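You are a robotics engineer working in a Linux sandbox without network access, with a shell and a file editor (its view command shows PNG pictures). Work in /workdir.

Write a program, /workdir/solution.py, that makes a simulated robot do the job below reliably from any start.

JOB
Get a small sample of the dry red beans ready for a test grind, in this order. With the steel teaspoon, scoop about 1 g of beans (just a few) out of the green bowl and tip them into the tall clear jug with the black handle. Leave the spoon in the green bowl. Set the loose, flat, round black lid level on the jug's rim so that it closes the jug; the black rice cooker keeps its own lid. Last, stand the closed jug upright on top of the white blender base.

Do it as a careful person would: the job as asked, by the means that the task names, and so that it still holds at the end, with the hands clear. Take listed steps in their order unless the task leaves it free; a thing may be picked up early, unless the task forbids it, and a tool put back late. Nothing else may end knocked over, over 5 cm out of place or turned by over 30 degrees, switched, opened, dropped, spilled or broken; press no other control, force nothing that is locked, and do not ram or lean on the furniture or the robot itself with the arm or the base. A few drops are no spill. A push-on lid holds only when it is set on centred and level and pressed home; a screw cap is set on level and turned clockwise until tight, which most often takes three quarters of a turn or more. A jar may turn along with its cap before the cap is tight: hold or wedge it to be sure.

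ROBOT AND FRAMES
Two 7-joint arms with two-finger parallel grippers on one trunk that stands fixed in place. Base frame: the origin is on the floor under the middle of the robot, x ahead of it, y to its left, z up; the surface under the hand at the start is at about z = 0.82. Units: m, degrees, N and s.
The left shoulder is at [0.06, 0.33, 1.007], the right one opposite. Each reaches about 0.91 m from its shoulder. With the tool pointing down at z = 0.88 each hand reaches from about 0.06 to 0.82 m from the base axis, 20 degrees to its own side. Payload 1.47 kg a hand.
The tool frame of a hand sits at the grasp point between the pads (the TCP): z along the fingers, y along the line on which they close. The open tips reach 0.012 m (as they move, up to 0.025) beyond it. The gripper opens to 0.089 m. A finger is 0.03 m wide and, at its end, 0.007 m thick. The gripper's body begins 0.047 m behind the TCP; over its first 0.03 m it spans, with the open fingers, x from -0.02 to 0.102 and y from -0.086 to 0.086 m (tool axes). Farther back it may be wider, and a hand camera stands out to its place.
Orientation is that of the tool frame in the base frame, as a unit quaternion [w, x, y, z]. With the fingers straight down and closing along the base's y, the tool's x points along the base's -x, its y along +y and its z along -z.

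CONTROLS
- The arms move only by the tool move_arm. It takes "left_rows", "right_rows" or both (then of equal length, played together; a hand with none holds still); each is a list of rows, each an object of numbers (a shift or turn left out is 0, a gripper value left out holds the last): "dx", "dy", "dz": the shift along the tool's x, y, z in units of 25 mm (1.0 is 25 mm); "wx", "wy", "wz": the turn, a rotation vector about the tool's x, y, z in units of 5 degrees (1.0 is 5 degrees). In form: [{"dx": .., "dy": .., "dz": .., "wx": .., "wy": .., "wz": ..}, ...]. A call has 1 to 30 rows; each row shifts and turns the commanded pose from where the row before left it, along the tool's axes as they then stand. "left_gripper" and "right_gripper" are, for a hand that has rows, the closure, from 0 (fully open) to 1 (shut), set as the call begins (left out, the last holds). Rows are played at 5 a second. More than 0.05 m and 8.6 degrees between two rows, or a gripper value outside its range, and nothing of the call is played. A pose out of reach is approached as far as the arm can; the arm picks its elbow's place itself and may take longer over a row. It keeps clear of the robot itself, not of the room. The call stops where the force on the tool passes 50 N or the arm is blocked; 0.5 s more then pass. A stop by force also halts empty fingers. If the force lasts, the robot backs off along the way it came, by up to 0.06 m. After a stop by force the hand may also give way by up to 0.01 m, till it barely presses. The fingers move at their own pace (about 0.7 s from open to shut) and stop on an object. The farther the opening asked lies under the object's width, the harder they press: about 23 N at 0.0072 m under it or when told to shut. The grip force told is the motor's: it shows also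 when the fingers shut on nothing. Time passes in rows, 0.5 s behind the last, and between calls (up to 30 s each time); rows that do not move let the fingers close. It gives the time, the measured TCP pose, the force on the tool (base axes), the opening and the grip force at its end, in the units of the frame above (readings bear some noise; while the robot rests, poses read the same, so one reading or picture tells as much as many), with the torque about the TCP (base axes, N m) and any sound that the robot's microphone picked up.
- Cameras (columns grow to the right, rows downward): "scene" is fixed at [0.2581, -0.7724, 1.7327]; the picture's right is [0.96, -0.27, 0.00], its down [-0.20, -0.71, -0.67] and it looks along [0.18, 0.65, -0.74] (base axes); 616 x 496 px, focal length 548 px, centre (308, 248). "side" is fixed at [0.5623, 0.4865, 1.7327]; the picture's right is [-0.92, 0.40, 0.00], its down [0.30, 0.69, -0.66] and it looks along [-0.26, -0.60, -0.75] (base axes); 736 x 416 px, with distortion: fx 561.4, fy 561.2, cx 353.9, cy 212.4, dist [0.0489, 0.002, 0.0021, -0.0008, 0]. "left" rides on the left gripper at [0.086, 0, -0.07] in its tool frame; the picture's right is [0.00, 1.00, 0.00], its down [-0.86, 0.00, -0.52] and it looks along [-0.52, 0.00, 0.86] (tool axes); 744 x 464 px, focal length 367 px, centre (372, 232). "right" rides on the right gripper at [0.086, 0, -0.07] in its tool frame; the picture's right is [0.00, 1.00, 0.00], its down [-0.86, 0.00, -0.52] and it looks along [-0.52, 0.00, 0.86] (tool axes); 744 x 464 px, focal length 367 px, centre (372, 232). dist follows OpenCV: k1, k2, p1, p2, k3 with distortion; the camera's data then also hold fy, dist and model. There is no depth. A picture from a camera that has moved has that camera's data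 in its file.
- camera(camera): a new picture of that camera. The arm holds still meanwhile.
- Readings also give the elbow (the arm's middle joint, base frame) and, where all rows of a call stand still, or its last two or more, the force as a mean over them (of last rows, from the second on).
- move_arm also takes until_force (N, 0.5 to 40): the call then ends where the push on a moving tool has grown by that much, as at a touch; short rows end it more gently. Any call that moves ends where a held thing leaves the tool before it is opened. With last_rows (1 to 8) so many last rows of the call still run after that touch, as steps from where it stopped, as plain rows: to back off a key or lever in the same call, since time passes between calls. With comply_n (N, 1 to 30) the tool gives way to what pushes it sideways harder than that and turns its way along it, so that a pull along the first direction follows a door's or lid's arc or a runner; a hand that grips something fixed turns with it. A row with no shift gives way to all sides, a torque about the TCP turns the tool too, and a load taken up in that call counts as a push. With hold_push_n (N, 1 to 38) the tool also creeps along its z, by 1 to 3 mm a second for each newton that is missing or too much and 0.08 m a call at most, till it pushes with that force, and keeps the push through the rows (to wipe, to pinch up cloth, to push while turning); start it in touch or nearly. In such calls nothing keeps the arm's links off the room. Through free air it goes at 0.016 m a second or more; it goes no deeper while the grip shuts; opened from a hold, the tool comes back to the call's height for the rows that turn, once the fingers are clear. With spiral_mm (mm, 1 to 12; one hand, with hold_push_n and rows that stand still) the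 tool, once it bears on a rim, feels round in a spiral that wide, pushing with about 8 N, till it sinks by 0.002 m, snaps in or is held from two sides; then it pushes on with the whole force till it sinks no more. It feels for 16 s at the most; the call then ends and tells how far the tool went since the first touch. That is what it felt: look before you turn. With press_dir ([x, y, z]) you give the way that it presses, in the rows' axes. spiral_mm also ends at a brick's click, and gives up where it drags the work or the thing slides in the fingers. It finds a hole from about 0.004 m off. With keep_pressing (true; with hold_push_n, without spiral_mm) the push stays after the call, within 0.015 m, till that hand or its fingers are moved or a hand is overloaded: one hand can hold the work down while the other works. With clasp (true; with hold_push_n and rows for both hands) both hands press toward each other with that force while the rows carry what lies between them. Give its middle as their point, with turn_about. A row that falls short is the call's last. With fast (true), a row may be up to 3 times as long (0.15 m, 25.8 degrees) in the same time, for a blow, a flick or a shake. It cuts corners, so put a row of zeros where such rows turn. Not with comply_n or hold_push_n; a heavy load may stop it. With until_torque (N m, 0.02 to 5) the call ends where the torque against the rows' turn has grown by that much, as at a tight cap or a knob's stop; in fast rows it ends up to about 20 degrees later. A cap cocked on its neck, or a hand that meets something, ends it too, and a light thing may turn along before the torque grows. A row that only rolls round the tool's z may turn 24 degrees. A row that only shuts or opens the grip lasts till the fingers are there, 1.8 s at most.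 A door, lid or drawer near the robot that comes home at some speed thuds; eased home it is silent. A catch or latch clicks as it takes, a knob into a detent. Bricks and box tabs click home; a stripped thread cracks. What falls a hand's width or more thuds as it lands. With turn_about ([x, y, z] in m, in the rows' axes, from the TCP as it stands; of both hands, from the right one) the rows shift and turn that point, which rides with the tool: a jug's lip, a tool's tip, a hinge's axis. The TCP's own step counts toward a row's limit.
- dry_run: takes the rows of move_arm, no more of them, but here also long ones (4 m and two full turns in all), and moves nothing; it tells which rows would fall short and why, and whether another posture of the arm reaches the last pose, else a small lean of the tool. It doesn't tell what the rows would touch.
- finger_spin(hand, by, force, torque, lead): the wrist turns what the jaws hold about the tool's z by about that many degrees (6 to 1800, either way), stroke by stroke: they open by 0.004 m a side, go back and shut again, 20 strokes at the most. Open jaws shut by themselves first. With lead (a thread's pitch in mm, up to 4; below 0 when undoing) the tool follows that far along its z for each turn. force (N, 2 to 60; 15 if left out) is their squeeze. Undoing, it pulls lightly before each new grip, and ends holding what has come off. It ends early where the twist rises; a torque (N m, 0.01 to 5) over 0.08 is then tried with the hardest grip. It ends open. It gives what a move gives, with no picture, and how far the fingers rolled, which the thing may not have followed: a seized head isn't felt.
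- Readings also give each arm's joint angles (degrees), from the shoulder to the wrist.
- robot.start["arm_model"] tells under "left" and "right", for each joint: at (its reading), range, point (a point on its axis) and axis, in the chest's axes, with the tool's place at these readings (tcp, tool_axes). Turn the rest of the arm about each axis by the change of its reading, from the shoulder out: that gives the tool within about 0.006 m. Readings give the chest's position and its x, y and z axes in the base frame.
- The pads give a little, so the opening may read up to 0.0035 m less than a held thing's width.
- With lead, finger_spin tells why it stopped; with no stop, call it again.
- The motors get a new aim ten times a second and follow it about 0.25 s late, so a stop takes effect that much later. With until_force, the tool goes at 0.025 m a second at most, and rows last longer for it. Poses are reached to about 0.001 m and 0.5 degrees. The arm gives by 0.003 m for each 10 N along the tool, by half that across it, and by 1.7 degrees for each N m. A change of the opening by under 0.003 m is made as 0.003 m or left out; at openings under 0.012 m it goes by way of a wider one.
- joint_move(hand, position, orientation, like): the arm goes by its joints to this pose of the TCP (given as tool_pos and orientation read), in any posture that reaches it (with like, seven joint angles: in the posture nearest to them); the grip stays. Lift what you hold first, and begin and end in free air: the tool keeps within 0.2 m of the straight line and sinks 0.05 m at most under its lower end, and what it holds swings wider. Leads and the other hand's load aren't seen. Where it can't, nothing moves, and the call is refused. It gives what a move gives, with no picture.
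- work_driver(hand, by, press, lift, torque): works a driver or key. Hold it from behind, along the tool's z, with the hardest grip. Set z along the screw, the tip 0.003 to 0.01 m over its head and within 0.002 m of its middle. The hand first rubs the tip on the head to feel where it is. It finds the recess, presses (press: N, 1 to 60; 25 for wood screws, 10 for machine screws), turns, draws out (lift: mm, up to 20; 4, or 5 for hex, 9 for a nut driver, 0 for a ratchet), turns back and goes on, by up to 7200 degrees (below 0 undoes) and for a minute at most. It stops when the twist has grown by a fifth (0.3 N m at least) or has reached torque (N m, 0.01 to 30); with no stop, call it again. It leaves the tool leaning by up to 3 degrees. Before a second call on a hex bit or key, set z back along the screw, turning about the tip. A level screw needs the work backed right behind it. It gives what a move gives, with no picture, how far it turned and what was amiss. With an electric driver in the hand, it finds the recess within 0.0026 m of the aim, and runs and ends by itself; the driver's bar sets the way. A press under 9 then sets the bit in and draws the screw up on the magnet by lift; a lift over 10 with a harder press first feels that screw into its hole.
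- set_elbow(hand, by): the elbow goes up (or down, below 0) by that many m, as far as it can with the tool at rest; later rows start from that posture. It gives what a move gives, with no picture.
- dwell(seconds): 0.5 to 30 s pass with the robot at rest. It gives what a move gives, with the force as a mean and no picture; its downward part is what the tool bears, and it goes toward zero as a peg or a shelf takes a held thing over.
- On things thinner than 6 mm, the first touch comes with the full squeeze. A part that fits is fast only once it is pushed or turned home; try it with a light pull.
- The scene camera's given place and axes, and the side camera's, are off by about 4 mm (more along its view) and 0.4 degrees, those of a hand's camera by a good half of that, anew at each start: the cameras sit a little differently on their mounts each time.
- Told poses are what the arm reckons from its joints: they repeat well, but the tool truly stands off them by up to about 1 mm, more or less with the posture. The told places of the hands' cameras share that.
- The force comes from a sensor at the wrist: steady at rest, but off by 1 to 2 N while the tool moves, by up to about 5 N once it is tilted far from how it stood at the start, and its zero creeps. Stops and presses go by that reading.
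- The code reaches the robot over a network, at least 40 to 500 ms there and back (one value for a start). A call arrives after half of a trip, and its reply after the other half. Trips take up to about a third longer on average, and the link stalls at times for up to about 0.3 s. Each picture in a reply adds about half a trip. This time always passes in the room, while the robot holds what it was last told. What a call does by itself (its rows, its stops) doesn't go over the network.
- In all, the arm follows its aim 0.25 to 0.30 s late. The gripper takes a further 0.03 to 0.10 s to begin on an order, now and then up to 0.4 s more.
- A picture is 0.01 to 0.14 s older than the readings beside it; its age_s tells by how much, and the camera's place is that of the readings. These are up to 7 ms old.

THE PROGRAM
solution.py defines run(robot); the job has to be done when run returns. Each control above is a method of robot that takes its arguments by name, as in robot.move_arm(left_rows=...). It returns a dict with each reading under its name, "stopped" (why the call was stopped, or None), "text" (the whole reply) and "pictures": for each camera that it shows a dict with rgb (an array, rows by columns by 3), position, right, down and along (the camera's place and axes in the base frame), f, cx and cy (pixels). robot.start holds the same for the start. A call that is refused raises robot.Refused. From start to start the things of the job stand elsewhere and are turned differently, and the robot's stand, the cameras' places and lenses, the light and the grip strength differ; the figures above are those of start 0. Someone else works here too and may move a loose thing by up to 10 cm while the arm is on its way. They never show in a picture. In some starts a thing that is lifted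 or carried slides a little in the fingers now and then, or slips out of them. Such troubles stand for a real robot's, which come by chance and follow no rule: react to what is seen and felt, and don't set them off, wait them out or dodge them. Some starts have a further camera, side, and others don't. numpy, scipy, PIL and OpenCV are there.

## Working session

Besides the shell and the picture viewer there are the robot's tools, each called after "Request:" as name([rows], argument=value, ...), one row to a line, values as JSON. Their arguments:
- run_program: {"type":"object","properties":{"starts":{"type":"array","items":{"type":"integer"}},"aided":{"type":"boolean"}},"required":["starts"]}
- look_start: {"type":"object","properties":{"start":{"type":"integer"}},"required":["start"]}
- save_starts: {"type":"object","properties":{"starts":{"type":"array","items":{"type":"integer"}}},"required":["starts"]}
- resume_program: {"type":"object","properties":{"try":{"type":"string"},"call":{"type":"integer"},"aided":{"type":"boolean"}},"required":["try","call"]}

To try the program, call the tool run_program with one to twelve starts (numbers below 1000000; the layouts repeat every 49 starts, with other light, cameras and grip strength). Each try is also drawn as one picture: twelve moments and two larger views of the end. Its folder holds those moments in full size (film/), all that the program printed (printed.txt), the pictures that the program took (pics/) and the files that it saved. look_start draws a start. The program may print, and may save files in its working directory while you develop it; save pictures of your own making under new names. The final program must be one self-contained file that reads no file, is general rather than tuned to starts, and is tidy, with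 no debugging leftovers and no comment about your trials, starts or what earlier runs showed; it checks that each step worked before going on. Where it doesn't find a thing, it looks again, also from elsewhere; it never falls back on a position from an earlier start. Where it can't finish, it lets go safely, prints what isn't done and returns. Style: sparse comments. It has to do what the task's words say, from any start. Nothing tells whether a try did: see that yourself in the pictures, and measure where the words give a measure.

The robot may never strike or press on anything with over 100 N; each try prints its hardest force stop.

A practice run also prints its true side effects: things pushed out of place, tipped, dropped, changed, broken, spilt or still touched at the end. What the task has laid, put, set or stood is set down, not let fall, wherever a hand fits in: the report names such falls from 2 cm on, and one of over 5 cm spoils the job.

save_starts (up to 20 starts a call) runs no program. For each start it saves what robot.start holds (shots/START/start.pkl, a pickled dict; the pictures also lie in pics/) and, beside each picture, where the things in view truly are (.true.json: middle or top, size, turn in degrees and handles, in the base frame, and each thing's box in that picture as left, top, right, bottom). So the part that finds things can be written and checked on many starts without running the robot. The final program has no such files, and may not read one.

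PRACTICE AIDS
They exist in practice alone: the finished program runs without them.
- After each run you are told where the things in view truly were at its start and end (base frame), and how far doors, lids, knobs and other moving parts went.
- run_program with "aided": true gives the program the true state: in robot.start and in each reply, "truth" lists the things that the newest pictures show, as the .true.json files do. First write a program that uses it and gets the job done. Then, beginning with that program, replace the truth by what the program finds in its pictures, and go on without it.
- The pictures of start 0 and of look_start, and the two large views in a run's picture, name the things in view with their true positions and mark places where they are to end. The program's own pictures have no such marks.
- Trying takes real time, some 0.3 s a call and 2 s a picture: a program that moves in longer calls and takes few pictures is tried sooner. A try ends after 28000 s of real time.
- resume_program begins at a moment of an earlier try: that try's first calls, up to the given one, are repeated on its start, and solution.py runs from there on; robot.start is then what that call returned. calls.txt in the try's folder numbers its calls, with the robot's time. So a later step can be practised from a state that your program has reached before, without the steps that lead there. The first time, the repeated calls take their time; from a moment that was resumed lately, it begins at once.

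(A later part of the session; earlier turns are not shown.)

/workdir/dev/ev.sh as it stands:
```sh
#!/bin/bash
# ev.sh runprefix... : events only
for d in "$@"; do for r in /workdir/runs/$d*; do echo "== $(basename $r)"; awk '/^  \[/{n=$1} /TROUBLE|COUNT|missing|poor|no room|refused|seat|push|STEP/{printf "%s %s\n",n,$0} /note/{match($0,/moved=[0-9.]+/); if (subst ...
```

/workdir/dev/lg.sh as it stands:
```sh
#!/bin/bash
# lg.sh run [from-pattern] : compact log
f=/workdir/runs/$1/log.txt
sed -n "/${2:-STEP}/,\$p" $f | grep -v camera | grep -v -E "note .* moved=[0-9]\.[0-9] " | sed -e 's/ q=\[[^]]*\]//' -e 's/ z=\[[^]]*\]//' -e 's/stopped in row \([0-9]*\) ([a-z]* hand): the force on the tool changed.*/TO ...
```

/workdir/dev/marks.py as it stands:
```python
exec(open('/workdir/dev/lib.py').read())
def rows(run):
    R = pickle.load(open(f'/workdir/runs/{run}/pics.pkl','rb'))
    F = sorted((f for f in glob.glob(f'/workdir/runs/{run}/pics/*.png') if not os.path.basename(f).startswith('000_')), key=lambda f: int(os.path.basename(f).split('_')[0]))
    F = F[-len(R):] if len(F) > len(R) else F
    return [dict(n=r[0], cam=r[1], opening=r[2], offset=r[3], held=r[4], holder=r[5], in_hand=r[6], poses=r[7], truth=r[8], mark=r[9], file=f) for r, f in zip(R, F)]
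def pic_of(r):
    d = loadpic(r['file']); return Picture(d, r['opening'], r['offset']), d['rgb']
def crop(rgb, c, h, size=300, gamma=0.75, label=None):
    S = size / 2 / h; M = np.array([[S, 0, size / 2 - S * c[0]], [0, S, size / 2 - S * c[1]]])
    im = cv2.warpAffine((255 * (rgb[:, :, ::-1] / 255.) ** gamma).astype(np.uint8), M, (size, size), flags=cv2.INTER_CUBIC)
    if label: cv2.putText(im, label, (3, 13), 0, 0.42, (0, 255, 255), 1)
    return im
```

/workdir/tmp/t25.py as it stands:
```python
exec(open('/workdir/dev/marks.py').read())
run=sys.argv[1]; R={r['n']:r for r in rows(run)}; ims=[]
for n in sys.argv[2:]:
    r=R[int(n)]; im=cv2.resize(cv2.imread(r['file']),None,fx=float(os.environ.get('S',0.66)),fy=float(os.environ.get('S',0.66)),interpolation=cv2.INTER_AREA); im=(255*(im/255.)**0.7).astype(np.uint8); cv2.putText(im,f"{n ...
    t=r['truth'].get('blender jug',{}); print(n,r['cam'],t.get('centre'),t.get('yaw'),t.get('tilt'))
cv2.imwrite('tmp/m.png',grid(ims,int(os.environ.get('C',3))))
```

```bash
cd /workdir; W=1700 dev/ev.sh 025_start7 025_start27 025_start29; W=2600 dev/ev.sh 025_start2/ 
```

```text
== 025_start7
 S:finding0;[4] S:tipping0;[18] no room to level;[24] TROUBLE the left hand  (the held thing left the tool; the commanded pose is now the measured one);[24] S:tipping1;[28] note spoon [0.4268,0.1906] 63 moved=76.1 err=[-0.2,1.6],1.7;[28] TROUBLE no clear way to reach the spoon;[28] S:tipping2;[35] poor red [0.355 0.517 0.82 ] 0.76 0.0116;[70] push 1.9;[72] push 2.0;[74] push 1.9;[76] push 1.8;[78] push 0.9;[129] C[4,4] j0;[137] C[4,4] j0;[147] C[0,0] j4;[150] S:leaving0;[162] TROUBLE the spoon has slid in the fingers;[162] S:leaving1;[197] TROUBLE the spoon is not between the fingers;[197] S:leaving2;[199] note spoon [0.5556,0.1402] -27 moved=90.1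 err=[1.6,0.2],1.9;[199] TROUBLE no clear way to reach the spoon;[199] S:leaving3;[206] poor jug [ 0.403 -0.052 0.82 ] 0.56 0.0035;[206] missing jug;[217] missing spoon;[217] TROUBLE the spoon is not where it was;[217] S:leaving4;[221] poor spoon [0.562 0.137 0.82 ] 0.66 0.0137;[221] missing spoon;[231] TROUBLE the right arm was stopped (stopped (left hand): the force on the tool passed its limit at 60 N (;[231] S:leaving5;[233] TROUBLE no clear way to put the jug down;[233] S:leaving6;[234] TROUBLE no clear way to put the jug down;[234] S:leaving7;[235] TROUBLE no clear way to put the jug down;[235] S:leaving8;[236] TROUBLE no clear way to put the jug down;[236] S:leaving9;[237] TROUBLE no clear way to put the jug down;[237] S:leaving10;[238] TROUBLE no clear way to put the jug down;

== 025_start27
 S:finding0;[4] S:tipping0;[28] refused [ 35. -2. 0. 98. 23. 111. 39.];[46] C[5,5] j0;[55] note lid [0.3248,-0.3289] 0 moved=14.6 err=[-5.2,-8.9];[70] C[0,0] j0;[88] C[1,1] j0;[96] C[1,1] j0;[106] C[0,0] j1;[123] C[1,1] j1;[131] C[1,1] j1;[141] C[0,0] j2;[141] TROUBLE no clear way to scoop and tip the beans;[141] S:tipping1;[158] note lid [0.3129,-0.3367] 0 moved=18.1 err=[-17.1,-16.7];[161] note lid [0.3271,-0.3256] 0 moved=18.1 err=[-2.9,-5.6];[205] C[1,1] j2;[213] C[1,1] j2;[223] C[0,0] j3;[240] C[2,2] j3;[264] C[2,2] j3;[288] C[2,2] j3;[312] C[1,1] j3;[321] C[1,1] j3;[331] C[0,0] j4;[334] S:leaving0;[352] S:closing0;[386] seat [0.5 1.5 0.5] 0.0;[390] S:standing0;[395] TROUBLE the right hand  (out of reach);[395] S:standing1;[400] TROUBLE the right hand  (out of reach);[400] S:standing2;[405] TROUBLE the right hand  (out of reach);[405] S:standing3;[410] TROUBLE the right hand  (out of reach);[410] S:standing4;[415] TROUBLE the right hand  (out of reach);[415] S:standing5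;[417] refused [ 19. 46. 80. 108. -136. 99. 110.];[418] refused [ 19. 46. 80. 108. -136. 99. 110.];[419] refused [ 19. 46. 80. 108. -136. 99. 110.];[420] refused [ 19. 46. 80. 108. -136. 99. 110.];[421] TROUBLE the right hand  (out of reach);[421] S:standing6;[423] TROUBLE the right hand  (out of reach);[423] S:standing7;[425] TROUBLE the right hand  (out of reach);[425] S:standing8;[427] TROUBLE the right hand  (out of reach);[427] S:standing9;[429] TROUBLE the right hand  (out of reach);[429] S:standing10;[431] TROUBLE the right hand  (out of reach);

== 025_start29
 S:finding0;[4] poor jug [0.527 0.145 0.82 ] 0.65 0.0115;[4] missing jug;[5] S:tipping0;[9] poor jug [0.526 0.144 0.82 ] 0.62 0.0118;[9] missing jug;[9] TROUBLE the jug is not where it was;[9] S:tipping1;[10] poor jug [0.53 0.147 0.82 ] 0.58 0.0049;[10] missing jug;[10] poor jug [0.53 0.147 0.82 ] 0.58 0.0049;[10] missing jug;[11] poor jug [0.526 0.144 0.82 ] 0.61 0.0119;[11] missing jug;[11] poor jug [0.526 0.144 0.82 ] 0.61 0.0119;[11] missing jug;[17] poor jug [0.526 0.144 0.82 ] 0.7 0.011;[17] missing jug;[17] TROUBLE the jug is not where it was;[17] S:tipping2;[22] poor jug [0.526 0.144 0.82 ] 0.67 0.0113;[22] missing jug;[22] TROUBLE the jug is not where it was;[22] S:tipping3;[23] poor jug [0.53 0.147 0.82 ] 0.52 0.0057;[23] missing jug;[23] poor jug [0.53 0.147 0.82 ] 0.52 0.0057;[23] missing jug;[24] poor jug [0.526 0.145 0.82 ] 0.72 0.0109;[24] missing jug;[24] poor jug [0.526 0.145 0.82 ] 0.71 0.011;[24] missing jug;[30] poor jug [0.526 0.144 0.82 ] 0.6 0.012;[30] missing jug;[30] TROUBLE the jug is not where it was;[30] S:tipping4;[31] poor jug [0.53 0.147 0.82 ] 0.58 0.0048;[31] missing jug;[31] poor jug [0.53 0.147 0.82 ] 0.58 0.0048;[31] missing jug;[32] poor jug [0.526 0.144 0.82 ] 0.61 0.0119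;[32] missing jug;[32] poor jug [0.526 0.144 0.82 ] 0.6 0.0119;[32] missing jug;[38] poor jug [0.526 0.144 0.82 ] 0.67 0.0113;[38] missing jug;[38] TROUBLE the jug is not where it was;[38] S:tipping5;[39] poor jug [0.53 0.147 0.82 ] 0.58 0.005;[39] missing jug;[39] poor jug [0.53 0.147 0.82 ] 0.58 0.005;[39] missing jug;[40] poor jug [0.526 0.144 0.82 ] 0.68 0.0112;[40] missing jug;[40] poor jug [0.526 0.144 0.82 ] 0.68 0.0112;[40] missing jug;[46] poor jug [0.526 0.1

== calls.txt

== film

== film.png

== log.txt

== pics

== pics.pkl

== printed.txt

== solution.py
awk: fatal: cannot open file `/workdir/runs/025_start2/calls.txt/log.txt' for reading: Not a directory
awk: fatal: cannot open file `/workdir/runs/025_start2/film/log.txt' for reading: No such file or directory
awk: fatal: cannot open file `/workdir/runs/025_start2/film.png/log.txt' for reading: Not a directory
awk: fatal: cannot open file `/workdir/runs/025_start2/log.txt/log.txt' for reading: Not a directory
awk: fatal: cannot open file `/workdir/runs/025_start2/pics/log.txt' for reading: No such file or directory
awk: fatal: cannot open file `/workdir/runs/025_start2/pics.pkl/log.txt' for reading: Not a directory
awk: fatal: cannot open file `/workdir/runs/025_start2/printed.txt/log.txt' for reading: Not a directory
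awk: fatal: cannot open file `/workdir/runs/025_start2/solution.py/log.txt' for reading: Not a directory
```

```bash
cd /workdir; ls -l --time-style=+%H:%M runs/025_*/film.png | awk '{print $6,$7}' | tr '\n' ' '; echo; sed -i 's#runs/\$d\*; do#runs/$d; do#' dev/ev.sh; W=3000 dev/ev.sh 025_start2; W=1800 dev/ev.sh 025_start14;  W=3200 dev/ev.sh 025_start16; W=900 dev/ev.sh 025_start5 025_start1[01235]
```

```text
00:00 runs/025_start10/film.png 00:00 runs/025_start11/film.png 00:00 runs/025_start12/film.png 00:00 runs/025_start13/film.png 00:00 runs/025_start14/film.png 00:00 runs/025_start15/film.png 00:00 runs/025_start16/film.png 00:00 runs/025_start2/film.png 00:00 runs/025_start27/film.png 00:00 runs/025_start29/film.png 00:00 runs/025_start5/film.png 00:00 runs/025_start7/film.png 
== 025_start2
 S:finding0;[4] S:tipping0;[17] no room to level;[90] C[3,3] j0;[98] C[3,3] j0;[108] C[0,0] j3;[126] C[2,2] j3;[150] C[0,0] j3;[168] C[2,2] j3;[187] TROUBLE the spoon has slid in the fingers;[187] S:tipping1;[236] TROUBLE the left hand  (the held thing left the tool; the commanded pose is now the measured one);[236] S:tipping2;[240] missing spoon;[241] missing spoon;[241] note spoon [0.1815,-0.37] 91 moved=172.1 err=[27.5,-143.0],78.3;[253] TROUBLE the spoon does not show;[253] S:tipping3;[276] TROUBLE cannot find the spoon;[276] S:tipping4;[280] missing spoon;[300] TROUBLE cannot find the spoon;[300] S:tipping5;[302] note spoon [0.1785,-0.3328] -94 moved=37.3 err=[48.5,-112.8],-125.3;[312] TROUBLE the spoon does not show;[312] S:tipping6;[317] missing spoon;[332] poor spoon [ 0.845 -0.187 0.82 ] 0.69 0.0135;[332] missing spoon;[335] TROUBLE cannot find the spoon;[335] S:tipping7;[341] missing spoon;[343] missing spoon;[357] TROUBLE cannot find the spoon;[357] S:tipping8;[380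] TROUBLE cannot find the spoon;[380] S:tipping9;[384] missing spoon;[386] missing spoon;[402] TROUBLE cannot find the spoon;[402] S:tipping10;[425] TROUBLE cannot find the spoon;[431] missing spoon;

== 025_start14
 S:finding0;[4] S:tipping0;[48] C[2,2] j0;[56] C[2,2] j0;[66] C[0,0] j2;[83] C[0,0] j2;[102] C[0,0] j2;[120] C[0,0] j2;[138] C[0,0] j2;[139] TROUBLE no clear way to scoop and tip the beans;[139] S:tipping1;[143] poor lid [ 0.266 -0.356 0.82 ] 1.0 0.0082;[143] missing lid;[203] C[0,0] j2;[221] C[0,0] j2;[239] C[0,0] j2;[242] note lid [0.266,-0.3497] 0 moved=13.4 err=[-9.0,-9.7];[257] C[0,0] j2;[276] C[1,1] j2;[284] C[1,1] j2;[294] C[0,0] j3;[294] refused [-38. 20. 85. 90. 21. 106. 21.];[294] refused [-44. 15. 73. 97. 7. 83. 24.];[294] refused [-40. 10. 77. 93. 11. 84. 5.];[294] refused [-54. 8. 69. 98. 38. 83. 14.];[294] refused [-51. 21. 61. 92. 11. 104. 48.];[294] refused [-54. -4. 79. 108. 60. 67. -7.];[294] refused [-45. 30. 82. 88. -1. 95. 53.];[294] refused [-26. 14. 81. 93. 8. 86. 33.];[294] TROUBLE the right arm did not take the posture asked;[294] S:tipping1;[295] refused [-38. 20. 85. 90. 21. 106. 21.];[295] refused [-44. 15. 73. 97. 7. 83. 24.];[295] refused [-40. 10. 77. 93. 11. 84. 5.];[295] refused [-54. 8. 69. 98. 38. 83. 14.];[295] refused [-51. 21. 61. 92. 11. 104. 48.];[295] refused [-54. -4. 79. 108. 60. 67. -7.];[295] refused [-45. 30. 82. 88. -1. 95. 53.];[295] refused [-26. 14. 81. 93. 8. 86. 33.];[295] TROUBLE the right arm did not take the posture asked;[295] S:tipping2;[313] C[0,0] j3;[331] C[0,0] j3;[335] S:leaving0;[353] S:closing0;[357] note lid [0.2748,-0.3422] 0 moved=13.4 err=[-0.2,-2.2];[387] seat [-0.3 0.7 -0.6] 0.0;[391] S:standing0;[442] push -0.4;[445] S:moving0;

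== 025_start16
 S:finding0;[4] S:tipping0;[16] TROUBLE the spoon is not between the fingers;[16] S:tipping1;[18] note spoon [0.354,0.1636] 40 moved=51.4 err=[0.0,-0.4],-1.0;[21] note lid [0.368,-0.2038] 0 moved=12.5 err=[-2.0,-7.8];[22] note lid [0.3721,-0.1921] 0 moved=12.4 err=[2.1,3.9];[32] no room to level;[48] note lid [0.3722,-0.192] 0 moved=14.0 err=[2.2,4.0];[56] C[5,5] j0;[72] note lid [0.3718,-0.1921] 0 moved=13.7 err=[1.8,3.9];[75] TROUBLE the spoon has slid in the fingers;[75] S:tipping1;[81] note lid [0.3747,-0.1883] 0 moved=12.2 err=[4.7,7.7];[96] note lid [0.3655,-0.1967] 0 moved=12.3 err=[-4.5,-0.7];[97] note lid [0.3747,-0.1882] 0 moved=12.6 err=[4.7,7.8];[137] TROUBLE the spoon has slid in the fingers;[137] S:tipping2;[159] missing spoon;[183] TROUBLE the spoon sits askew in the fingers;[183] S:tipping3;[249] C[1,1] j0;[257] C[1,1] j0;[267] C[0,0] j1;[267] refused [ 79. 6. -39. 88. -14. 92. -80.];[267] refused [100. -11. -59. 102. -20. 93. -71.];[285] C[2,2] j1;[293] C[2,2] j1;[303] C[0,0] j3;[316] TROUBLE the spoon has slid in the fingers;[316] S:tipping1;[381] C[0,0] j3;[445] C[0,0] j3;[458] TROUBLE the spoon has slid in the fingers;[458] S:tipping1;[523] C[2,2] j3;[547] C[1,1] j3;[555] C[1,1] j3;[565] C[0,0] j4;[568] S:leaving0;[632] S:closing0;[664] seat [-0.1 -0.5 0.4] 0.0;[668] S:standing0;[717] push -0.1;[720] S:moving0;

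== 025_start5
 S:finding0;[4] S:tipping0;[45] C[3,3] j0;[53] C[2,2] j0;[63] C[0,0] j2;[80] C[3,3] j2;[104] C[2,2] j2;[112] C[2,2] j2;[122] C[0,0] j4;[125] S:leaving0;[143] S:closing0;[175] seat [0.1 0.4 0.1] 0.0;[179] S:standing0;[233] push -0.1;[236] S:moving0;

== 025_start10
 S:finding0;[4] S:tipping0;[46] C[2,2] j0;[54] C[2,2] j0;[64] C[0,0] j2;[82] C[3,3] j2;[106] C[2,2] j2;[114] C[2,2] j2;[124] C[0,0] j4;[127] S:leaving0;[132] poor red [0.394 0.491 0.82 ] 0.76 0.013;[145] S:closing0;[162] TROUBLE the right hand  (the held thing left the tool; the commanded pose is now the measured one);[162] S:closing1;[200] seat [-0.1 -0. 0.3] 0.0;[204] S:standing0;[254] push -0.7;[256] note closed jug [0.7871,-0.0515] -151 moved=14.0 err=[-2.6,6.9],4.1;[257] TROUBLE the jug stands off the middle of the base;[257] S:standing1;[305] push -1.5;[307] push 0.1;[310] S:moving0;

== 025_start11
 S:finding0;[4] S:tipping0;[44] C[4,4] j0;[52] C[4,4] j0;[62] C[0,0] j4;[64] note lid [0.3932,-0.3851] 0 moved=12.8 err=[-4.8,-9.1];[65] note lid [0.3998,-0.3747] 0 moved=12.3 err=[1.8,1.3];[65] S:leaving0;[83] S:closing0;[119] seat [ 1. -0.3 2. ] 0.0;[123] S:standing0;[169] push 0.5;[172] note closed jug [0.8106,-0.1202] 174 moved=19.4 err=[4.8,-4.6],-0.1;[172] TROUBLE the jug stands off the middle of the base;[172] S:standing1;[177] note closed jug [0.8046,-0.107] 179 moved=14.5 err=[-1.2,8.6],4.7;[219] push 0.4;[222] note closed jug [0.8137,-0.1169] 173 moved=18.9 err=[5.0,-3.4],0.6;[222] TROUBLE the jug stands off the middle of the base;[222] S:standing2;[227] note closed jug [0.8082,-0.1014] 179 moved=16.4 err=[-0.5,12.1],7.0;[273] push 1.1;[276] S:moving0;

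== 025_start12
 S:finding0;[4] S:tipping0;[46] C[3,3] j0;[54] C[3,3] j0;[64] C[0,0] j3;[81] C[1,1] j3;[89] C[1,1] j3;[99] C[0,0] j4;[102] S:leaving0;[120] S:closing0;[154] seat [ 0.6 -0.2 0.6] 0.0;[158] S:standing0;[203] push 0.1;[206] S:moving0;

== 025_start13
 S:finding0;[4] S:tipping0;[37] note lid [0.3031,-0.1292] 0 moved=20.2 err=[-12.9,-13.2];[38] note lid [0.3159,-0.1145] 0 moved=19.5 err=[-0.1,1.5];[46] C[4,4] j0;[54] C[4,4] j0;[64] C[0,0] j4;[67] S:leaving0;[85] S:closing0;[117] seat [ 0.3 -0.3 1.1] 0.0;[121] S:standing0;[167] push 0.1;[170] S:moving0;

== 025_start15
 S:finding0;[4] S:tipping0;[17] no room to level;[57] no room to level;[62] TROUBLE the fingers missed the spoon;[62] S:tipping1;[76] no room to level;[100] C[4,4] j0;[108] C[4,4] j0;[118] C[0,0] j4;[121] S:leaving0;[139] S:closing0;[159] refused [ 88. -11. -81. 114. 29. 89. 35.];[159] refused [106. 3. -47. 68. 6. 94. 48.];[160] refused [ 41. 13. -50. 87. 17. 91. -36.];[160] refused [ 65. 4. -86. 99. 1. 106. 24.];[160] refused [ 63. -0. -65. 100. 8. 95. 44.];[160] refused [ 37. -5. -13. 99. 28. 97. -61.];[175] seat [0.5 0.2 0.3] 0.0;[179] S:standing0;[228] push -0.2;[231] S:moving0;
```

```bash
cd /workdir; dev/lg.sh 025_start7 '\[197\]' 235 | head -64; grep "\[23[01]\]\|\[229\]" runs/025_start7/log.txt | cut -c1-420; S=0.6 python3 tmp/t25.py 025_start7 203 206 217 221 228 232 2>&1 | tail -7
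```

```text
TROUBLE the spoon is not between the fingers
STEP leaving the spoon in the bowl 2
[198] 315.0 l n=16 {uf: 8} p=[0.4569,0.1558,1.0904] w=0.0201/0.0 F=[0.3,-0.3,1.2] T=[0.07,0.12,0.0]  
note spoon [0.5556,0.1402] -27 f=0.95 s=0.87 doubt=2.5 moved=90.1 err=[1.6,0.2],1.9
best scoop and tip the beans (-90,(-120,72,0)) 0.43
best scoop and tip the beans (-60,(-60,72,0)) 0.6
TROUBLE no clear way to reach the spoon
STEP leaving the spoon in the bowl 3
best move the jug ('left',-1,6,0) 0.62
[200] 323.2 r n=3  p=[0.2615,-0.4655,1.2485] w=0.0889/0.0 F=[-0.9,-0.5,0.5] T=[0.0,-0.12,-0.04]  
[201] 324.3 l n=1 {'left_gripper': 0.6404494382022472} p=[0.4569,0.1561,1.09] w=0.0319/0.2 F=[-0.04,-0.34,1.46] T=[0.11,0.08,0.01]  
[202] 326.9 l n=9  p=[0.342,0.0553,1.1099] w=0.0319/0.0 F=[-1.0,-0.2,2.6] T=[0.0,0.4,0.03]  
[205] 334.0 l n=15 {uf: 4} p=[0.3424,0.0554,0.9671] w=0.0319/0.0 F=[-0.8,-0.3,3.0] T=[-0.02,0.46,0.03]  
poor jug [ 0.403 -0.052  0.82 ] 0.56 0.0035
missing jug
[208] 337.8 l n=6 {uf: 4} p=[0.3974,0.0555,0.9686] w=0.0319/0.1 F=[-0.9,-0.1,3.1] T=[-0.01,0.46,0.0]  
[209] 339.0 dwell l n=0 {'seconds': 0.6} p=[0.3971,0.0555,0.9687] w=0.0319/0.0 F=[-0.88,-0.06,2.94] T=[-0.01,0.42,-0.02]  
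[210] 340.3 l n=1 {'left_gripper': 1.0} p=[0.3971,0.055,0.9686] w=0.0198/27.7 F=[-0.94,-0.83,2.94] T=[0.12,0.47,0.02]  
[212] 343.6 l n=11  p=[0.3961,0.0559,1.0085] w=0.0198/27.9 F=[-0.9,0.0,-4.4] T=[0.67,0.57,-0.03]  
held jug f=0.65 s=0.67 shift=[3.9,3.7,-1.9] turn=[0.4,-0.7,-0.9] at=[0.4079,-0.048,0.8581] ypr=[95.2,-0.7,0.4] true=[0.41,-0.025,0.961] 96.0 tilt=1
best put the jug down (np.float64(0.4075000000000007),np.float64(-5.551115123125783e-17),45,0.04) 0.51
[215] 348.7 l n=16  p=[0.3217,0.0651,1.0093] w=0.0175/27.9 F=[-1.5,1.1,-6.3] T=[0.3,0.65,-0.3]  
missing spoon
TROUBLE the spoon is not where it was
STEP leaving the spoon in the bowl 4
[218] 351.3 dwell l n=0 {'seconds': 0.6} p=[0.322,0.0655,1.0092] w=0.0175/27.7 F=[-1.2,1.25,-6.25] T=[0.3,0.67,-0.27]  
[219] 355.4 l n=7 {uf: 8} p=[0.3213,0.0657,1.0903] w=0.0175/27.9 F=[-1.3,1.4,-6.6] T=[0.35,0.63,-0.29]  
poor spoon [0.562 0.137 0.82 ] 0.66 0.0137
missing spoon
best look closer ('right',-120,0.32) 0.47
[222] 360.6 joint r n=0  p=[0.3801,-0.4088,1.4037] w=0.0889/0.1 F=[0.2,-0.2,0.6] T=[0.05,0.04,0.04] like_err=1  
[223] 362.3 joint r n=0  p=[0.4396,-0.0575,1.2245] w=0.0889/0.1 F=[-0.6,-0.1,-0.1] T=[0.03,-0.08,0.0] like_err=9  
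best look closer ('right',-150,0.32) 0.27
[225] 371.5 joint r n=0  p=[0.3562,0.025,1.225] w=0.0889/0.1 F=[-0.4,0.0,0.1] T=[-0.02,-0.06,0.0] like_err=4  
best look closer ('right',-120,0.32) -0.29
[227] 380.5 joint r n=0  p=[0.4403,-0.059,1.2247] w=0.0889/0.0 F=[-0.5,-0.5,-0.3] T=[0.06,-0.08,-0.01] like_err=0  
best look closer ('right',60,0.1) 0.51
[229] 385.8 joint r n=0  p=[0.4188,0.1856,1.1963] w=0.0889/0.0 F=[-0.6,-0.8,0.3] T=[0.08,-0.1,-0.01] like_err=3  
best put the jug down (np.float64(0.40703059644971157),np.float64(-0.0002381987761547466),0,0.12) 0.45
[231] 391.0 joint r n=0  p=[0.4768,-0.0973,1.0399] w=0.0882/0.1 F=[10.8,-4.8,-0.8] T=[0.16,0.29,-1.08] like_err=13  stopped (left hand): the force on the tool passed its limit at 60 N (the readings are from after the stop); th
TROUBLE the right arm was stopped (stopped (left hand): the force on the tool passed its limit at 60 N (the readings are from after the stop); the commanded pose is now the measured one)
STEP leaving the spoon in the bowl 5
[232] 392.8 dwell r n=0 {'seconds': 0.6} p=[0.4818,-0.0556,1.0432] w=0.0847/0.0 F=[0.46,-0.01,-0.88] T=[-0.05,0.11,-0.04]  
[233] 395.4 r n=4 {uf: 8} p=[0.4833,-0.0567,1.0886] w=0.084/0.1 F=[5.5,-0.6,-5.3] T=[-0.2,-0.14,-0.18]  
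TROUBLE no clear way to put the jug down
STEP leaving the spoon in the bowl 6
[234] 405.2 dwell r n=0 {'seconds': 0.6} p=[0.4832,-0.0566,1.0888] w=0.084/0.0 F=[5.56,-0.66,-4.91] T=[-0.2,-0.07,-0.18]  
TROUBLE no clear way to put the jug down
STEP leaving the spoon in the bowl 7
[235] 414.5 dwell r n=0 {'seconds': 0.6} p=[0.4831,-0.0565,1.089] w=0.084/0.0 F=[5.48,-0.61,-4.61] T=[-0.11,-0.08,-0.2]  
TROUBLE no clear way to put the jug down
STEP leaving the spoon in the bowl 8
[236] 423.4 dwell r n=0 {'seconds': 0.6} p=[0.4834,-0.0562,1.0888] w=0.0844/0.0 F=[5.17,-0.57,-4.35] T=[-0.15,-0.08,-0.17]  
TROUBLE no clear way to put the jug down
STEP leaving the spoon in the bowl 9
[237] 432.9 dwell r n=0 {'seconds': 0.6} p=[0.4835,-0.0562,1.0889] w=0.0844/0.2 F=[4.83,-0.58,-4.23] T=[-0.15,-0.07,-0.16]  
TROUBLE no clear way to put the jug down
STEP leaving the spoon in the bowl 10
[238] 442.2 dwell r n=0 {'seconds': 0.6} p=[0.4834,-0.0562,1.0889] w=0.0844/0.1 F=[4.84,-0.53,-4.13] T=[-0.16,-0.07,-0.16]  
TROUBLE no clear way to put the jug down
[239] 451.5 dwell r n=0 {'seconds': 0.6} p=[0.4834,-0.0561,1.0889] w=0.0844/0.1 F=[4.87,-0.5,-4.05] T=[-0.11,-0.03,-0.18]  
  [229] 385.8 joint r n=0  p=[0.4188, 0.1856, 1.1963] z=[0.17, 0.28, -0.94] w=0.0889/0.0 F=[-0.6, -0.8, 0.3] T=[0.08, -0.1, -0.01] q=[18, 32, 65, 56, -34, 88, 10] like_err=3  
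  [230] camera right
  [231] 391.0 joint r n=0  p=[0.4768, -0.0973, 1.0399] z=[-0.38, -0.23, -0.9] w=0.0882/0.1 F=[10.8, -4.8, -0.8] T=[0.16, 0.29, -1.08] q=[5, 29, 36, 70, -13, 112, 16] like_err=13  stopped (left hand): the force on the tool passed its limit at 60 N (the readings are from after the stop); th
221 right [0.388, 0.017, 1.048] 145.0 4
228 right [0.388, 0.017, 1.047] 145.0 4
Traceback (most recent call last):
  File "/workdir/tmp/t25.py", line 4, in <module>
    r=R[int(n)]; im=cv2.resize(cv2.imread(r['file']),None,fx=float(os.environ.get('S',0.66)),fy=float(os.environ.get('S',0.66)),interpolation=cv2.INTER_AREA); im=(255*(im/255.)**0.7).astype(np.uint8); cv2.putText(im,f"{n} {r['cam']}",(3,14),0,0.5,(0,255,255),1); ims.append(im)
      ~^^^^^^^^
KeyError: 232
```

View /workdir/runs/025_start7/film.png

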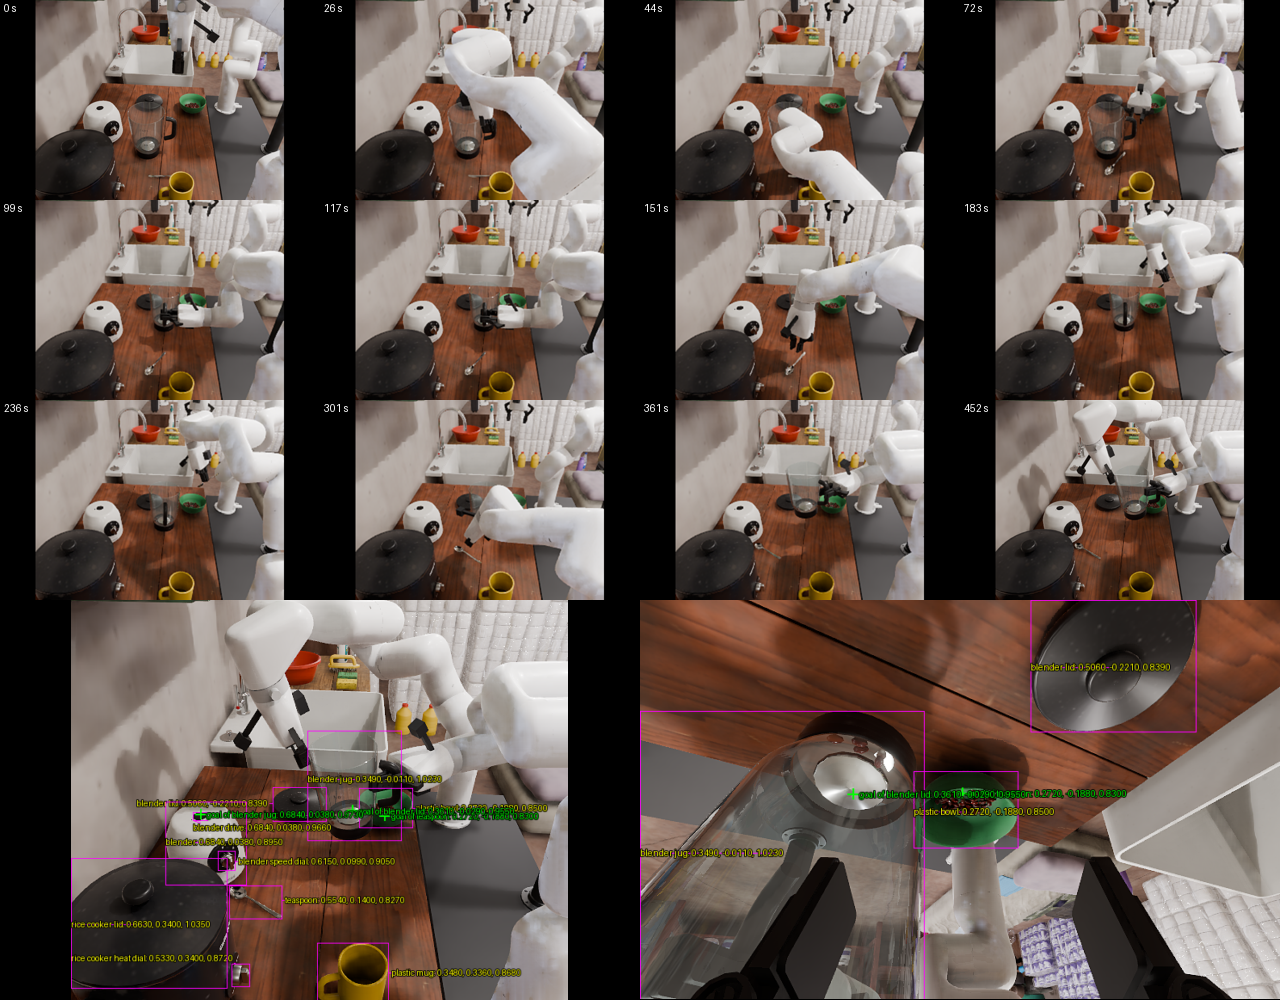

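```bash
cd /workdir; dev/lg.sh 025_start2 '\[183\]' 210 | head -90 | grep -v "dwell\|centring" | awk 'NR<75'; grep -h "slip \[" runs/025_start2/log.txt | tr -d '\n' | sed 's/   slip//g' | cut -c1-1500
```

```text
slip [-7.5,-0.5,0.0] 0.63
held spoon f=1.00 s=1.00 shift=[-1.4,-0.1,-0.2] turn=[-0.1,0.0,0.0] at=[0.2776,0.0394,0.9471] ypr=[-0.1,51.2,-0.8] true=[0.284,0.04,0.952] 0.0 tilt=55
[185] 383.0 l n=4  p=[0.3012,0.0398,0.9055] w=0.006/20.3 F=[0.0,0.0,-0.6] T=[0.0,0.01,0.02]  
slip [-8.0,1.0,0.0] 0.56
held spoon f=1.00 s=1.00 shift=[-1.3,-0.4,-0.1] turn=[-0.0,0.0,0.0] at=[0.2787,0.0393,0.884] ypr=[0.4,46.2,-0.1] true=[0.285,0.04,0.889] 0.0 tilt=49
[187] 386.2 l n=8  p=[0.3018,0.0408,1.0369] w=0.006/20.1 F=[-0.4,0.3,-0.9] T=[-0.04,-0.03,0.01]  
TROUBLE the spoon has slid in the fingers
STEP tipping the beans into the jug 1
[189] 390.8 l n=5 {uf: 8} p=[0.302,0.0407,1.0904] w=0.006/20.7 F=[-0.5,0.3,-0.7] T=[-0.03,-0.06,0.01]  
best put the spoon down (np.float64(0.34500000000000064),np.float64(-0.3),-45,0.235) 0.41
[190] 394.4 l n=8  p=[0.343,-0.2996,1.087] w=0.006/20.1 F=[-0.3,0.3,-0.7] T=[-0.05,-0.04,0.01]  
slip [-7.8,0.0,0.0] 0.57
held spoon f=1.00 s=1.00 shift=[-0.9,-0.7,0.5] turn=[0.0,0.1,0.1] at=[0.3431,-0.3005,1.0566] ypr=[-45.4,-1.0,0.3] true=[0.343,-0.3,1.064] -45.0 tilt=4
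[194] 406.2 l n=21 {uf: 4} p=[0.344,-0.2998,0.8794] w=0.006/20.3 F=[-0.2,0.6,-0.6] T=[-0.09,-0.03,0.0]  
slip [-8.0,-1.0,0.0] 0.72
held spoon f=1.00 s=1.00 shift=[-0.8,-0.6,0.5] turn=[0.0,0.1,0.1] at=[0.3435,-0.3005,0.849] ypr=[-44.9,-1.0,-0.3] true=[0.344,-0.3,0.857] -45.0 tilt=4
[196] 408.4 l n=2 {uf: 4} p=[0.3444,-0.2999,0.8653] w=0.006/20.5 F=[-0.3,0.8,-0.3] T=[-0.1,-0.02,-0.01]  
[198] 412.5 l n=20 {uf: 2} p=[0.3444,-0.3003,0.8523] w=0.006/20.0 F=[-0.2,0.4,-0.7] T=[-0.07,-0.03,-0.01]  TOUCH 9
[200] 415.1 l n=1  p=[0.3445,-0.3002,0.8522] w=0.006/20.6 F=[-0.3,0.2,-0.5] T=[-0.07,-0.05,0.01]  
[202] 417.7 l n=1  p=[0.3446,-0.3004,0.8521] w=0.006/20.2 F=[-0.2,0.2,1.0] T=[-0.09,-0.05,0.01]  
[204] 420.4 l n=1  p=[0.3445,-0.3003,0.8512] w=0.006/20.4 F=[-0.2,-0.1,1.2] T=[-0.1,-0.07,0.01]  
[206] 422.9 l n=1  p=[0.3452,-0.3007,0.8505] w=0.006/19.7 F=[-0.6,0.8,1.4] T=[-0.11,-0.06,-0.02]  
[208] 425.6 l n=1 {'left_gripper': 0.7303370786516854} p=[0.3451,-0.3005,0.8491] w=0.0239/0.1 F=[-0.25,0.64,0.86] T=[-0.04,-0.06,0.0]  
[209] 427.6 l n=5  p=[0.3302,-0.2857,0.8947] w=0.0239/0.1 F=[-0.3,0.7,-0.3] T=[-0.1,-0.04,-0.01]  
[212] 437.7 l n=14 {uf: 8} p=[0.3312,-0.2864,1.0905] w=0.0239/0.0 F=[-0.1,0.4,-0.4] T=[-0.07,-0.02,-0.01]  
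best scoop and tip the beans (0,(0,35,85)) 0.38
best take the spoon for scooping ('left',25,15) 0.7
[215] 453.2 l n=1 {'left_gripper': 0.7752808988764045} p=[0.3313,-0.2864,1.0904] w=0.02/0.0 F=[-0.17,0.35,-0.13] T=[-0.04,-0.03,0.0]  
[216] 454.4 l n=1  p=[0.3259,-0.2813,1.089] w=0.02/0.0 F=[-0.5,-0.1,-0.3] T=[-0.02,-0.08,0.02]  
[219] 460.2 l n=10 {uf: 4} p=[0.327,-0.2825,0.9995] w=0.02/0.1 F=[-0.3,0.3,-0.1] T=[-0.05,-0.03,0.01]  
[222] 465.3 l n=8 {uf: 4} p=[0.3265,-0.2819,0.9289] w=0.02/0.0 F=[-0.3,0.6,0.0] T=[-0.09,-0.03,-0.01]  
[225] 470.2 l n=7 {uf: 4} p=[0.339,-0.2949,0.8636] w=0.02/0.0 F=[-0.2,0.0,-0.2] T=[-0.02,-0.02,0.0]  
[227] 474.5 l n=7 {uf: 4} p=[0.3792,-0.3337,0.8711] w=0.02/0.0 F=[-0.2,0.3,0.0] T=[-0.05,-0.02,0.0]  
[228] 476.9 l n=9 {uf: 2.5} p=[0.379,-0.3338,0.8594] w=0.02/0.0 F=[-0.3,0.3,0.4] T=[-0.06,-0.04,0.0]  TOUCH 8
[229] 478.4 l n=3  p=[0.3784,-0.3355,0.8708] w=0.02/0.2 F=[-0.4,-0.1,-0.2] T=[0.02,-0.05,0.03]  
[230] 480.2 l n=5  p=[0.339,-0.2946,0.8636] w=0.02/0.1 F=[-0.7,0.5,-0.3] T=[-0.08,-0.09,0.01]  
[232] 483.6 l n=11 {uf: 3} p=[0.3396,-0.2951,0.8494] w=0.02/0.2 F=[-0.6,0.4,0.3] T=[-0.04,-0.08,0.02]  TOUCH 10
[233] 485.0 l n=1 {'left_gripper': 1.0} p=[0.3396,-0.295,0.8494] w=0.0068/20.2 F=[-0.53,0.42,-0.12] T=[-0.06,-0.08,0.02]  
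[235] 487.3 l n=4  p=[0.3387,-0.2949,0.8632] w=0.0068/20.7 F=[-0.1,0.6,-0.4] T=[-0.08,-0.02,-0.02]  
[236] 489.9 l n=10  p=[0.3265,-0.2819,1.0459] w=0.0/16.6 F=[-0.2,0.2,-0.4] T=[-0.05,-0.02,0.0]  stopped in row 9 (left hand): the held thing left the tool; the commanded pose is now the measured one
TROUBLE the left hand did not get where it should (stopped in row 9 (left hand): the held thing left the tool; the commanded pose is now the measured one)
STEP tipping the beans into the jug 2
[238] 492.8 l n=1 {'left_gripper': 0.7303370786516854} p=[0.3265,-0.2819,1.0459] w=0.0239/0.0 F=[-0.1,0.2,-0.17] T=[-0.03,0.01,0.0]  
[239] 495.4 l n=4 {uf: 8} p=[0.3258,-0.2821,1.0898] w=0.0239/0.1 F=[-0.5,0.3,0.1] T=[-0.03,-0.05,0.0]  
missing spoon
missing spoon
note spoon [0.1815,-0.37] 91 f=0.67 s=1.00 doubt=3.7 moved=172.1 err=[27.5,-143.0],78.3
best scoop and tip the beans (0,(0,35,-85)) 0.38
best scoop and tip the beans (150,(90,35,-85)) 0.46
best take the spoon for scooping ('right',35,35) 0.18
[242] 519.1 l n=20  p=[0.2717,0.479,1.2197] w=0.0239/0.0 F=[-0.3,0.3,0.0] T=[-0.04,-0.03,0.01]  
[243] 521.6 l n=1 {'left_gripper': 0.0} p=[0.2708,0.4792,1.2196] w=0.0889/0.1 F=[-0.25,0.3,-0.08] T=[-0.08,-0.01,0.0]  
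[244] 523.3 r n=1 {'right_gripper': 0.7752808988764045} p=[0.2703,-0.48,1.2194] w=0.0195/0.1 F=[0.34,0.17,-0.13] T=[-0.02,0.04,0.01]  
[245] 527.7 joint r n=0  p=[0.1827,-0.4287,1.0903] w=0.0195/0.0 F=[0.2,-0.1,0.0] T=[0.0,0.04,0.03] like_err=0  
[248] 534.2 r n=10 {uf: 4} p=[0.183,-0.4282,0.9988] w=0.0195/0.1 F=[0.4,0.0,-0.3] T=[0.01,0.06,0.05]  
[251] 539.9 r n=7 {uf: 4} p=[0.1831,-0.4282,0.9289] w=0.0195/0.0 F=[0.4,0.0,-0.3] T=[-0.01,0.07,0.04]  
TROUBLE the spoon does not show
STEP tipping the beans into the jug 3
[254] 549.4 r n=12 {uf: 8} p=[0.1835,-0.428,1.0906] w=0.0195/0.0 F=[0.8,0.0,-0.1] T=[-0.01,0.11,0.07]  
best look closer ('right',-90,0.2) 0.63
[257] 557.0 joint r n=0  p=[0.1818,-0.4945,1.2086] w=0.0195/0.1 F=[0.0,0.2,-0.3] T=[-0.04,0.0,0.01] like_err=0  
best look closer ('right',0,0.2) 0.63
[259] 562.1 r n=11  p=[0.3057,-0.3703,1.2085] w=0.0195/0.0 F=[0.2,0.2,-0.1] T=[-0.04,0.03,0.0]  
best look closer ('right',90,0.2) 0.63
[261] 567.3 r n=11  p=[0.1814,-0.2448,1.2077] w=0.0195/0.1 F=[0.3,-0.2,-0.4] T=[0.03,0.06,0.01]  
best look closer ('left',120,0.2) 0.65
[263] 573.4 joint r n=0  p=[0.2707,-0.4807,1.2197] w=0.0195/0.0 F=[0.3,0.0,0.2] T=[-0.04,0.06,0.02] like_err=2  
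[264] 575.2 r n=1 {'right_gripper': 0.0} p=[0.2708,-0.48,1.2194] w=0.0889/0.1 F=[0.49,0.24,-0.22] T=[-0.03,0.08,0.02]  
[265] 577.9 l n=5  p=[0.3333,0.2594,1.2092] w=0.0889/0.2 F=[-0.2,0.5,-0.5] T=[-0.06,-0.03,0.0]  
best look closer ('left',90,0.2) 0.63
[267] 582.4 l n=7  p=[0.3938,-0.0261,1.2101] w=0.0889/0.1 F=[-0.3,0.8,0.1] T=[-0.12,-0.04,0.0]  
best look closer ('left',-180,0.32) 0.18
[269] 592.4 joint l n=0  p=[0.364,0.0005,1.2252] w=0.0889/0.2 F=[-0.5,0.3,-0.5] T=[-0.06,-0.08,0.0] like_err=13  
best look closer ('left',120,0.32) 0.39
 [0.0, -2.5, -3.0] 0.58 [-0.2, -3.0, -1.0] 0.66 [-0.2, -2.5, -2.0] 0.57 [-2.0, -2.5, 0.0] 0.57 [-2.0, -2.5, 0.0] 0.57 [-2.0, -2.5, 0.0] 0.54 [-1.5, 0.0, 0.0] 0.53 [4.0, 11.0, 0.0] 0.44 [-6.0, 2.0, 1.0] 0.57 [-6.0, 2.0, 1.0] 0.57 [-5.5, 1.5, 1.0] 0.59 [-6.0, 1.0, 0.0] 0.56 [-6.0, -1.5, 0.0] 0.55 [-6.0, -1.5, 0.0] 0.55 [-5.7, -1.5, 0.0] 0.64 [-6.0, -1.0, 0.0] 0.58 [-6.5, -4.0, 0.0] 0.61 [-6.5, -4.0, 0.0] 0.62 [-6.0, -2.5, 1.0] 0.6 [-6.5, -3.0, 0.0] 0.56 [-6.5, -5.5, 1.0] 0.53 [-6.5, -5.5, 1.0] 0.53 [-7.5, -0.5, 0.0] 0.63 [-8.0, 1.0, 0.0] 0.56 [-7.8, 0.0, 0.0] 0.57 [-8.0, -1.0, 0.0] 0.72
```

View /workdir/runs/025_start2/film.png

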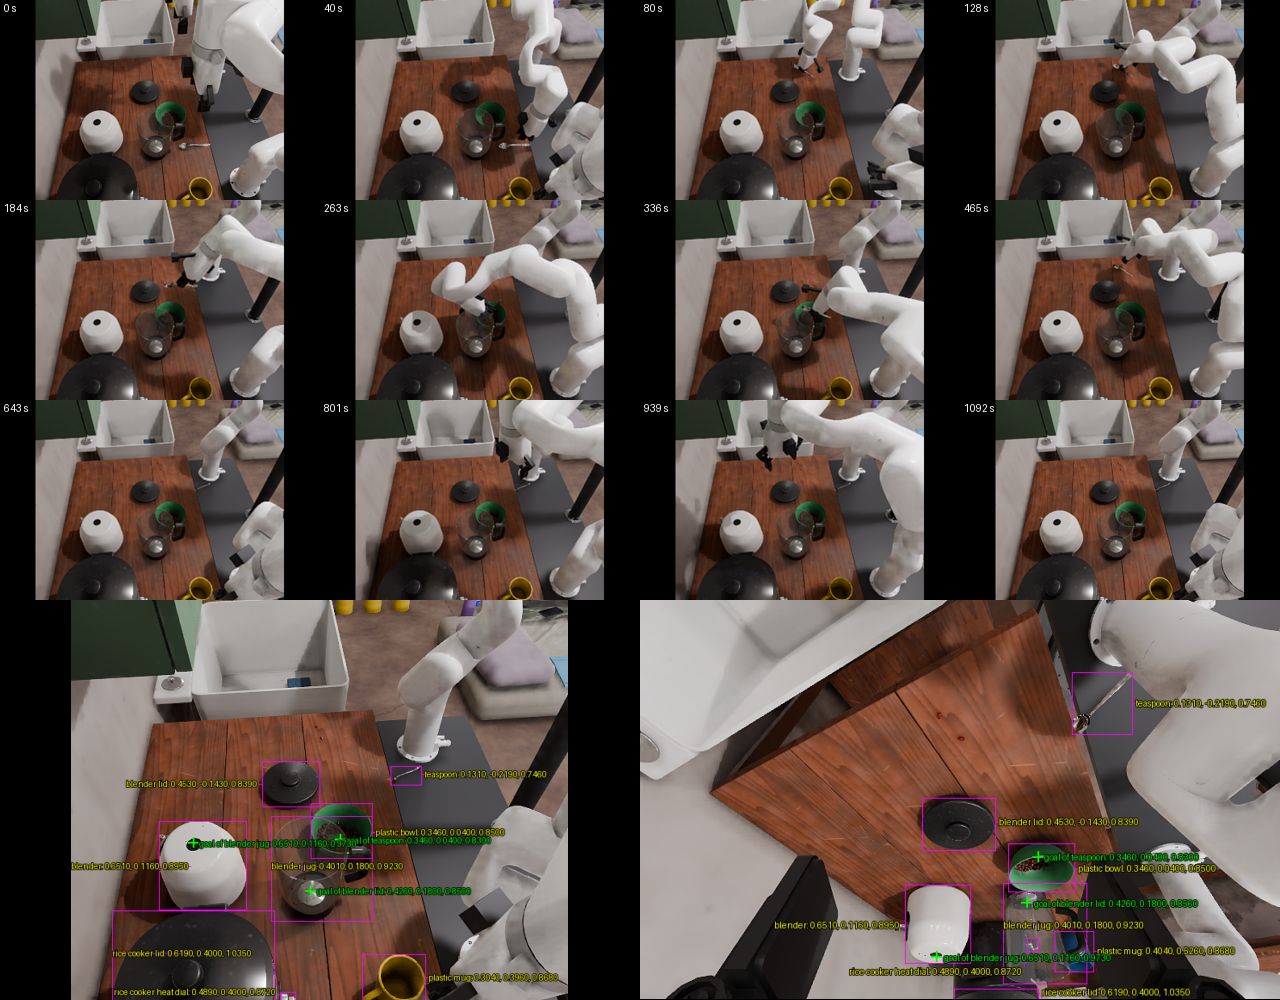

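```bash
cd /workdir; for r in runs/0{1[0-9],2[0-5]}_*; do [ -f $r/log.txt ] && awk -v R=$(basename $r) '/gripper.: 1.0/{k++; t0=$2; match($0,/p=\[[^]]*\]/); p0=substr($0,RSTART,RLENGTH); match($0,/w=[0-9.]*/); w=substr($0,RSTART,RLENGTH)} /^  \[.*left the tool/{match($0,/p=\[[^]]*\]/); printf "%s pick#%d %s %s -> %s\n",R,k,w,p0,substr($0,RSTART,RLENGTH); f=1} f&&/note (spoon|lid).*moved=/{print "      ",$2,$3,$4,$9; f=0}' $r/log.txt; done 2>/dev/null | sed 's/, /,/g' | cut -c1-170 | tail -50
```

```text
012_start8 pick#1 w=0.0082 p=[0.24,0.1191,0.8489] -> p=[0.2402,0.1193,0.8792]
017_start3 pick#1 w=0.0069 p=[0.2569,0.1053,0.8482] -> p=[0.2578,0.1063,0.9408]
       lid [0.2599,-0.1741] moved=1.2
017_start3 pick#2 w=0.0069 p=[0.2669,0.1109,0.848] -> p=[0.2669,0.1104,0.9458]
       lid [0.2602,-0.1733] moved=2.7
017_start4 pick#3 w=0.0068 p=[0.499,-0.2493,0.8496] -> p=[0.4395,0.1262,1.0836]
       spoon [0.1595,-0.634] moved=797.4
017_start8 pick#2 w=0.052 p=[0.4137,-0.332,0.8684] -> p=[0.4134,-0.3313,0.8885]
       lid [0.4143,-0.3314] moved=0.8
017_start8 pick#3 w=0.052 p=[0.4154,-0.3318,0.8689] -> p=[0.416,-0.3316,0.9842]
       lid [0.4145,-0.3277] moved=3.9
019_start4 pick#9 w=0.0068 p=[0.3113,0.1545,0.8493] -> p=[0.311,0.1731,0.9784]
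       spoon [0.301,0.1999] moved=36.7
019_start4 pick#17 w=0.0068 p=[0.2727,0.1046,0.8494] -> p=[0.2563,0.1136,0.989]
       lid [0.39,-0.3974] moved=25.9
019_start9 pick#2 w=0.0067 p=[0.2354,0.2033,0.8492] -> p=[0.2301,0.1864,1.0073]
       spoon [0.2244,0.1324] moved=63.9
020_start7 pick#1 w=0.0068 p=[0.3832,0.2498,0.8475] -> p=[0.3827,0.249,1.0899]
       spoon [0.3847,0.1952] moved=54.2
020_start7 pick#5 w=0.0513 p=[0.5086,-0.2198,0.872] -> p=[0.5081,-0.2195,0.8918]
       lid [0.507,-0.2173] moved=2.7
020_start7 pick#7 w=0.0179 p=[0.301,0.0009,0.9557] -> p=[0.5817,0.0204,1.1221]
020_start8 pick#6 w=0.052 p=[0.4135,-0.3317,0.8683] -> p=[0.4156,-0.3316,0.8892]
       lid [0.4204,-0.34] moved=9.8
025_start10 pick#2 w=0.0503 p=[0.4612,-0.221,0.8685] -> p=[0.4611,-0.2207,0.9851]
       lid [0.4598,-0.2233] moved=2.7
025_start2 pick#3 w=0.0068 p=[0.3396,-0.295,0.8494] -> p=[0.3265,-0.2819,1.0459]
       lid [0.4537,-0.142] moved=1.0
025_start7 pick#1 w=0.0068 p=[0.3833,0.2497,0.8474] -> p=[0.3839,0.2512,1.0355]
       spoon [0.4268,0.1906] moved=76.1
```

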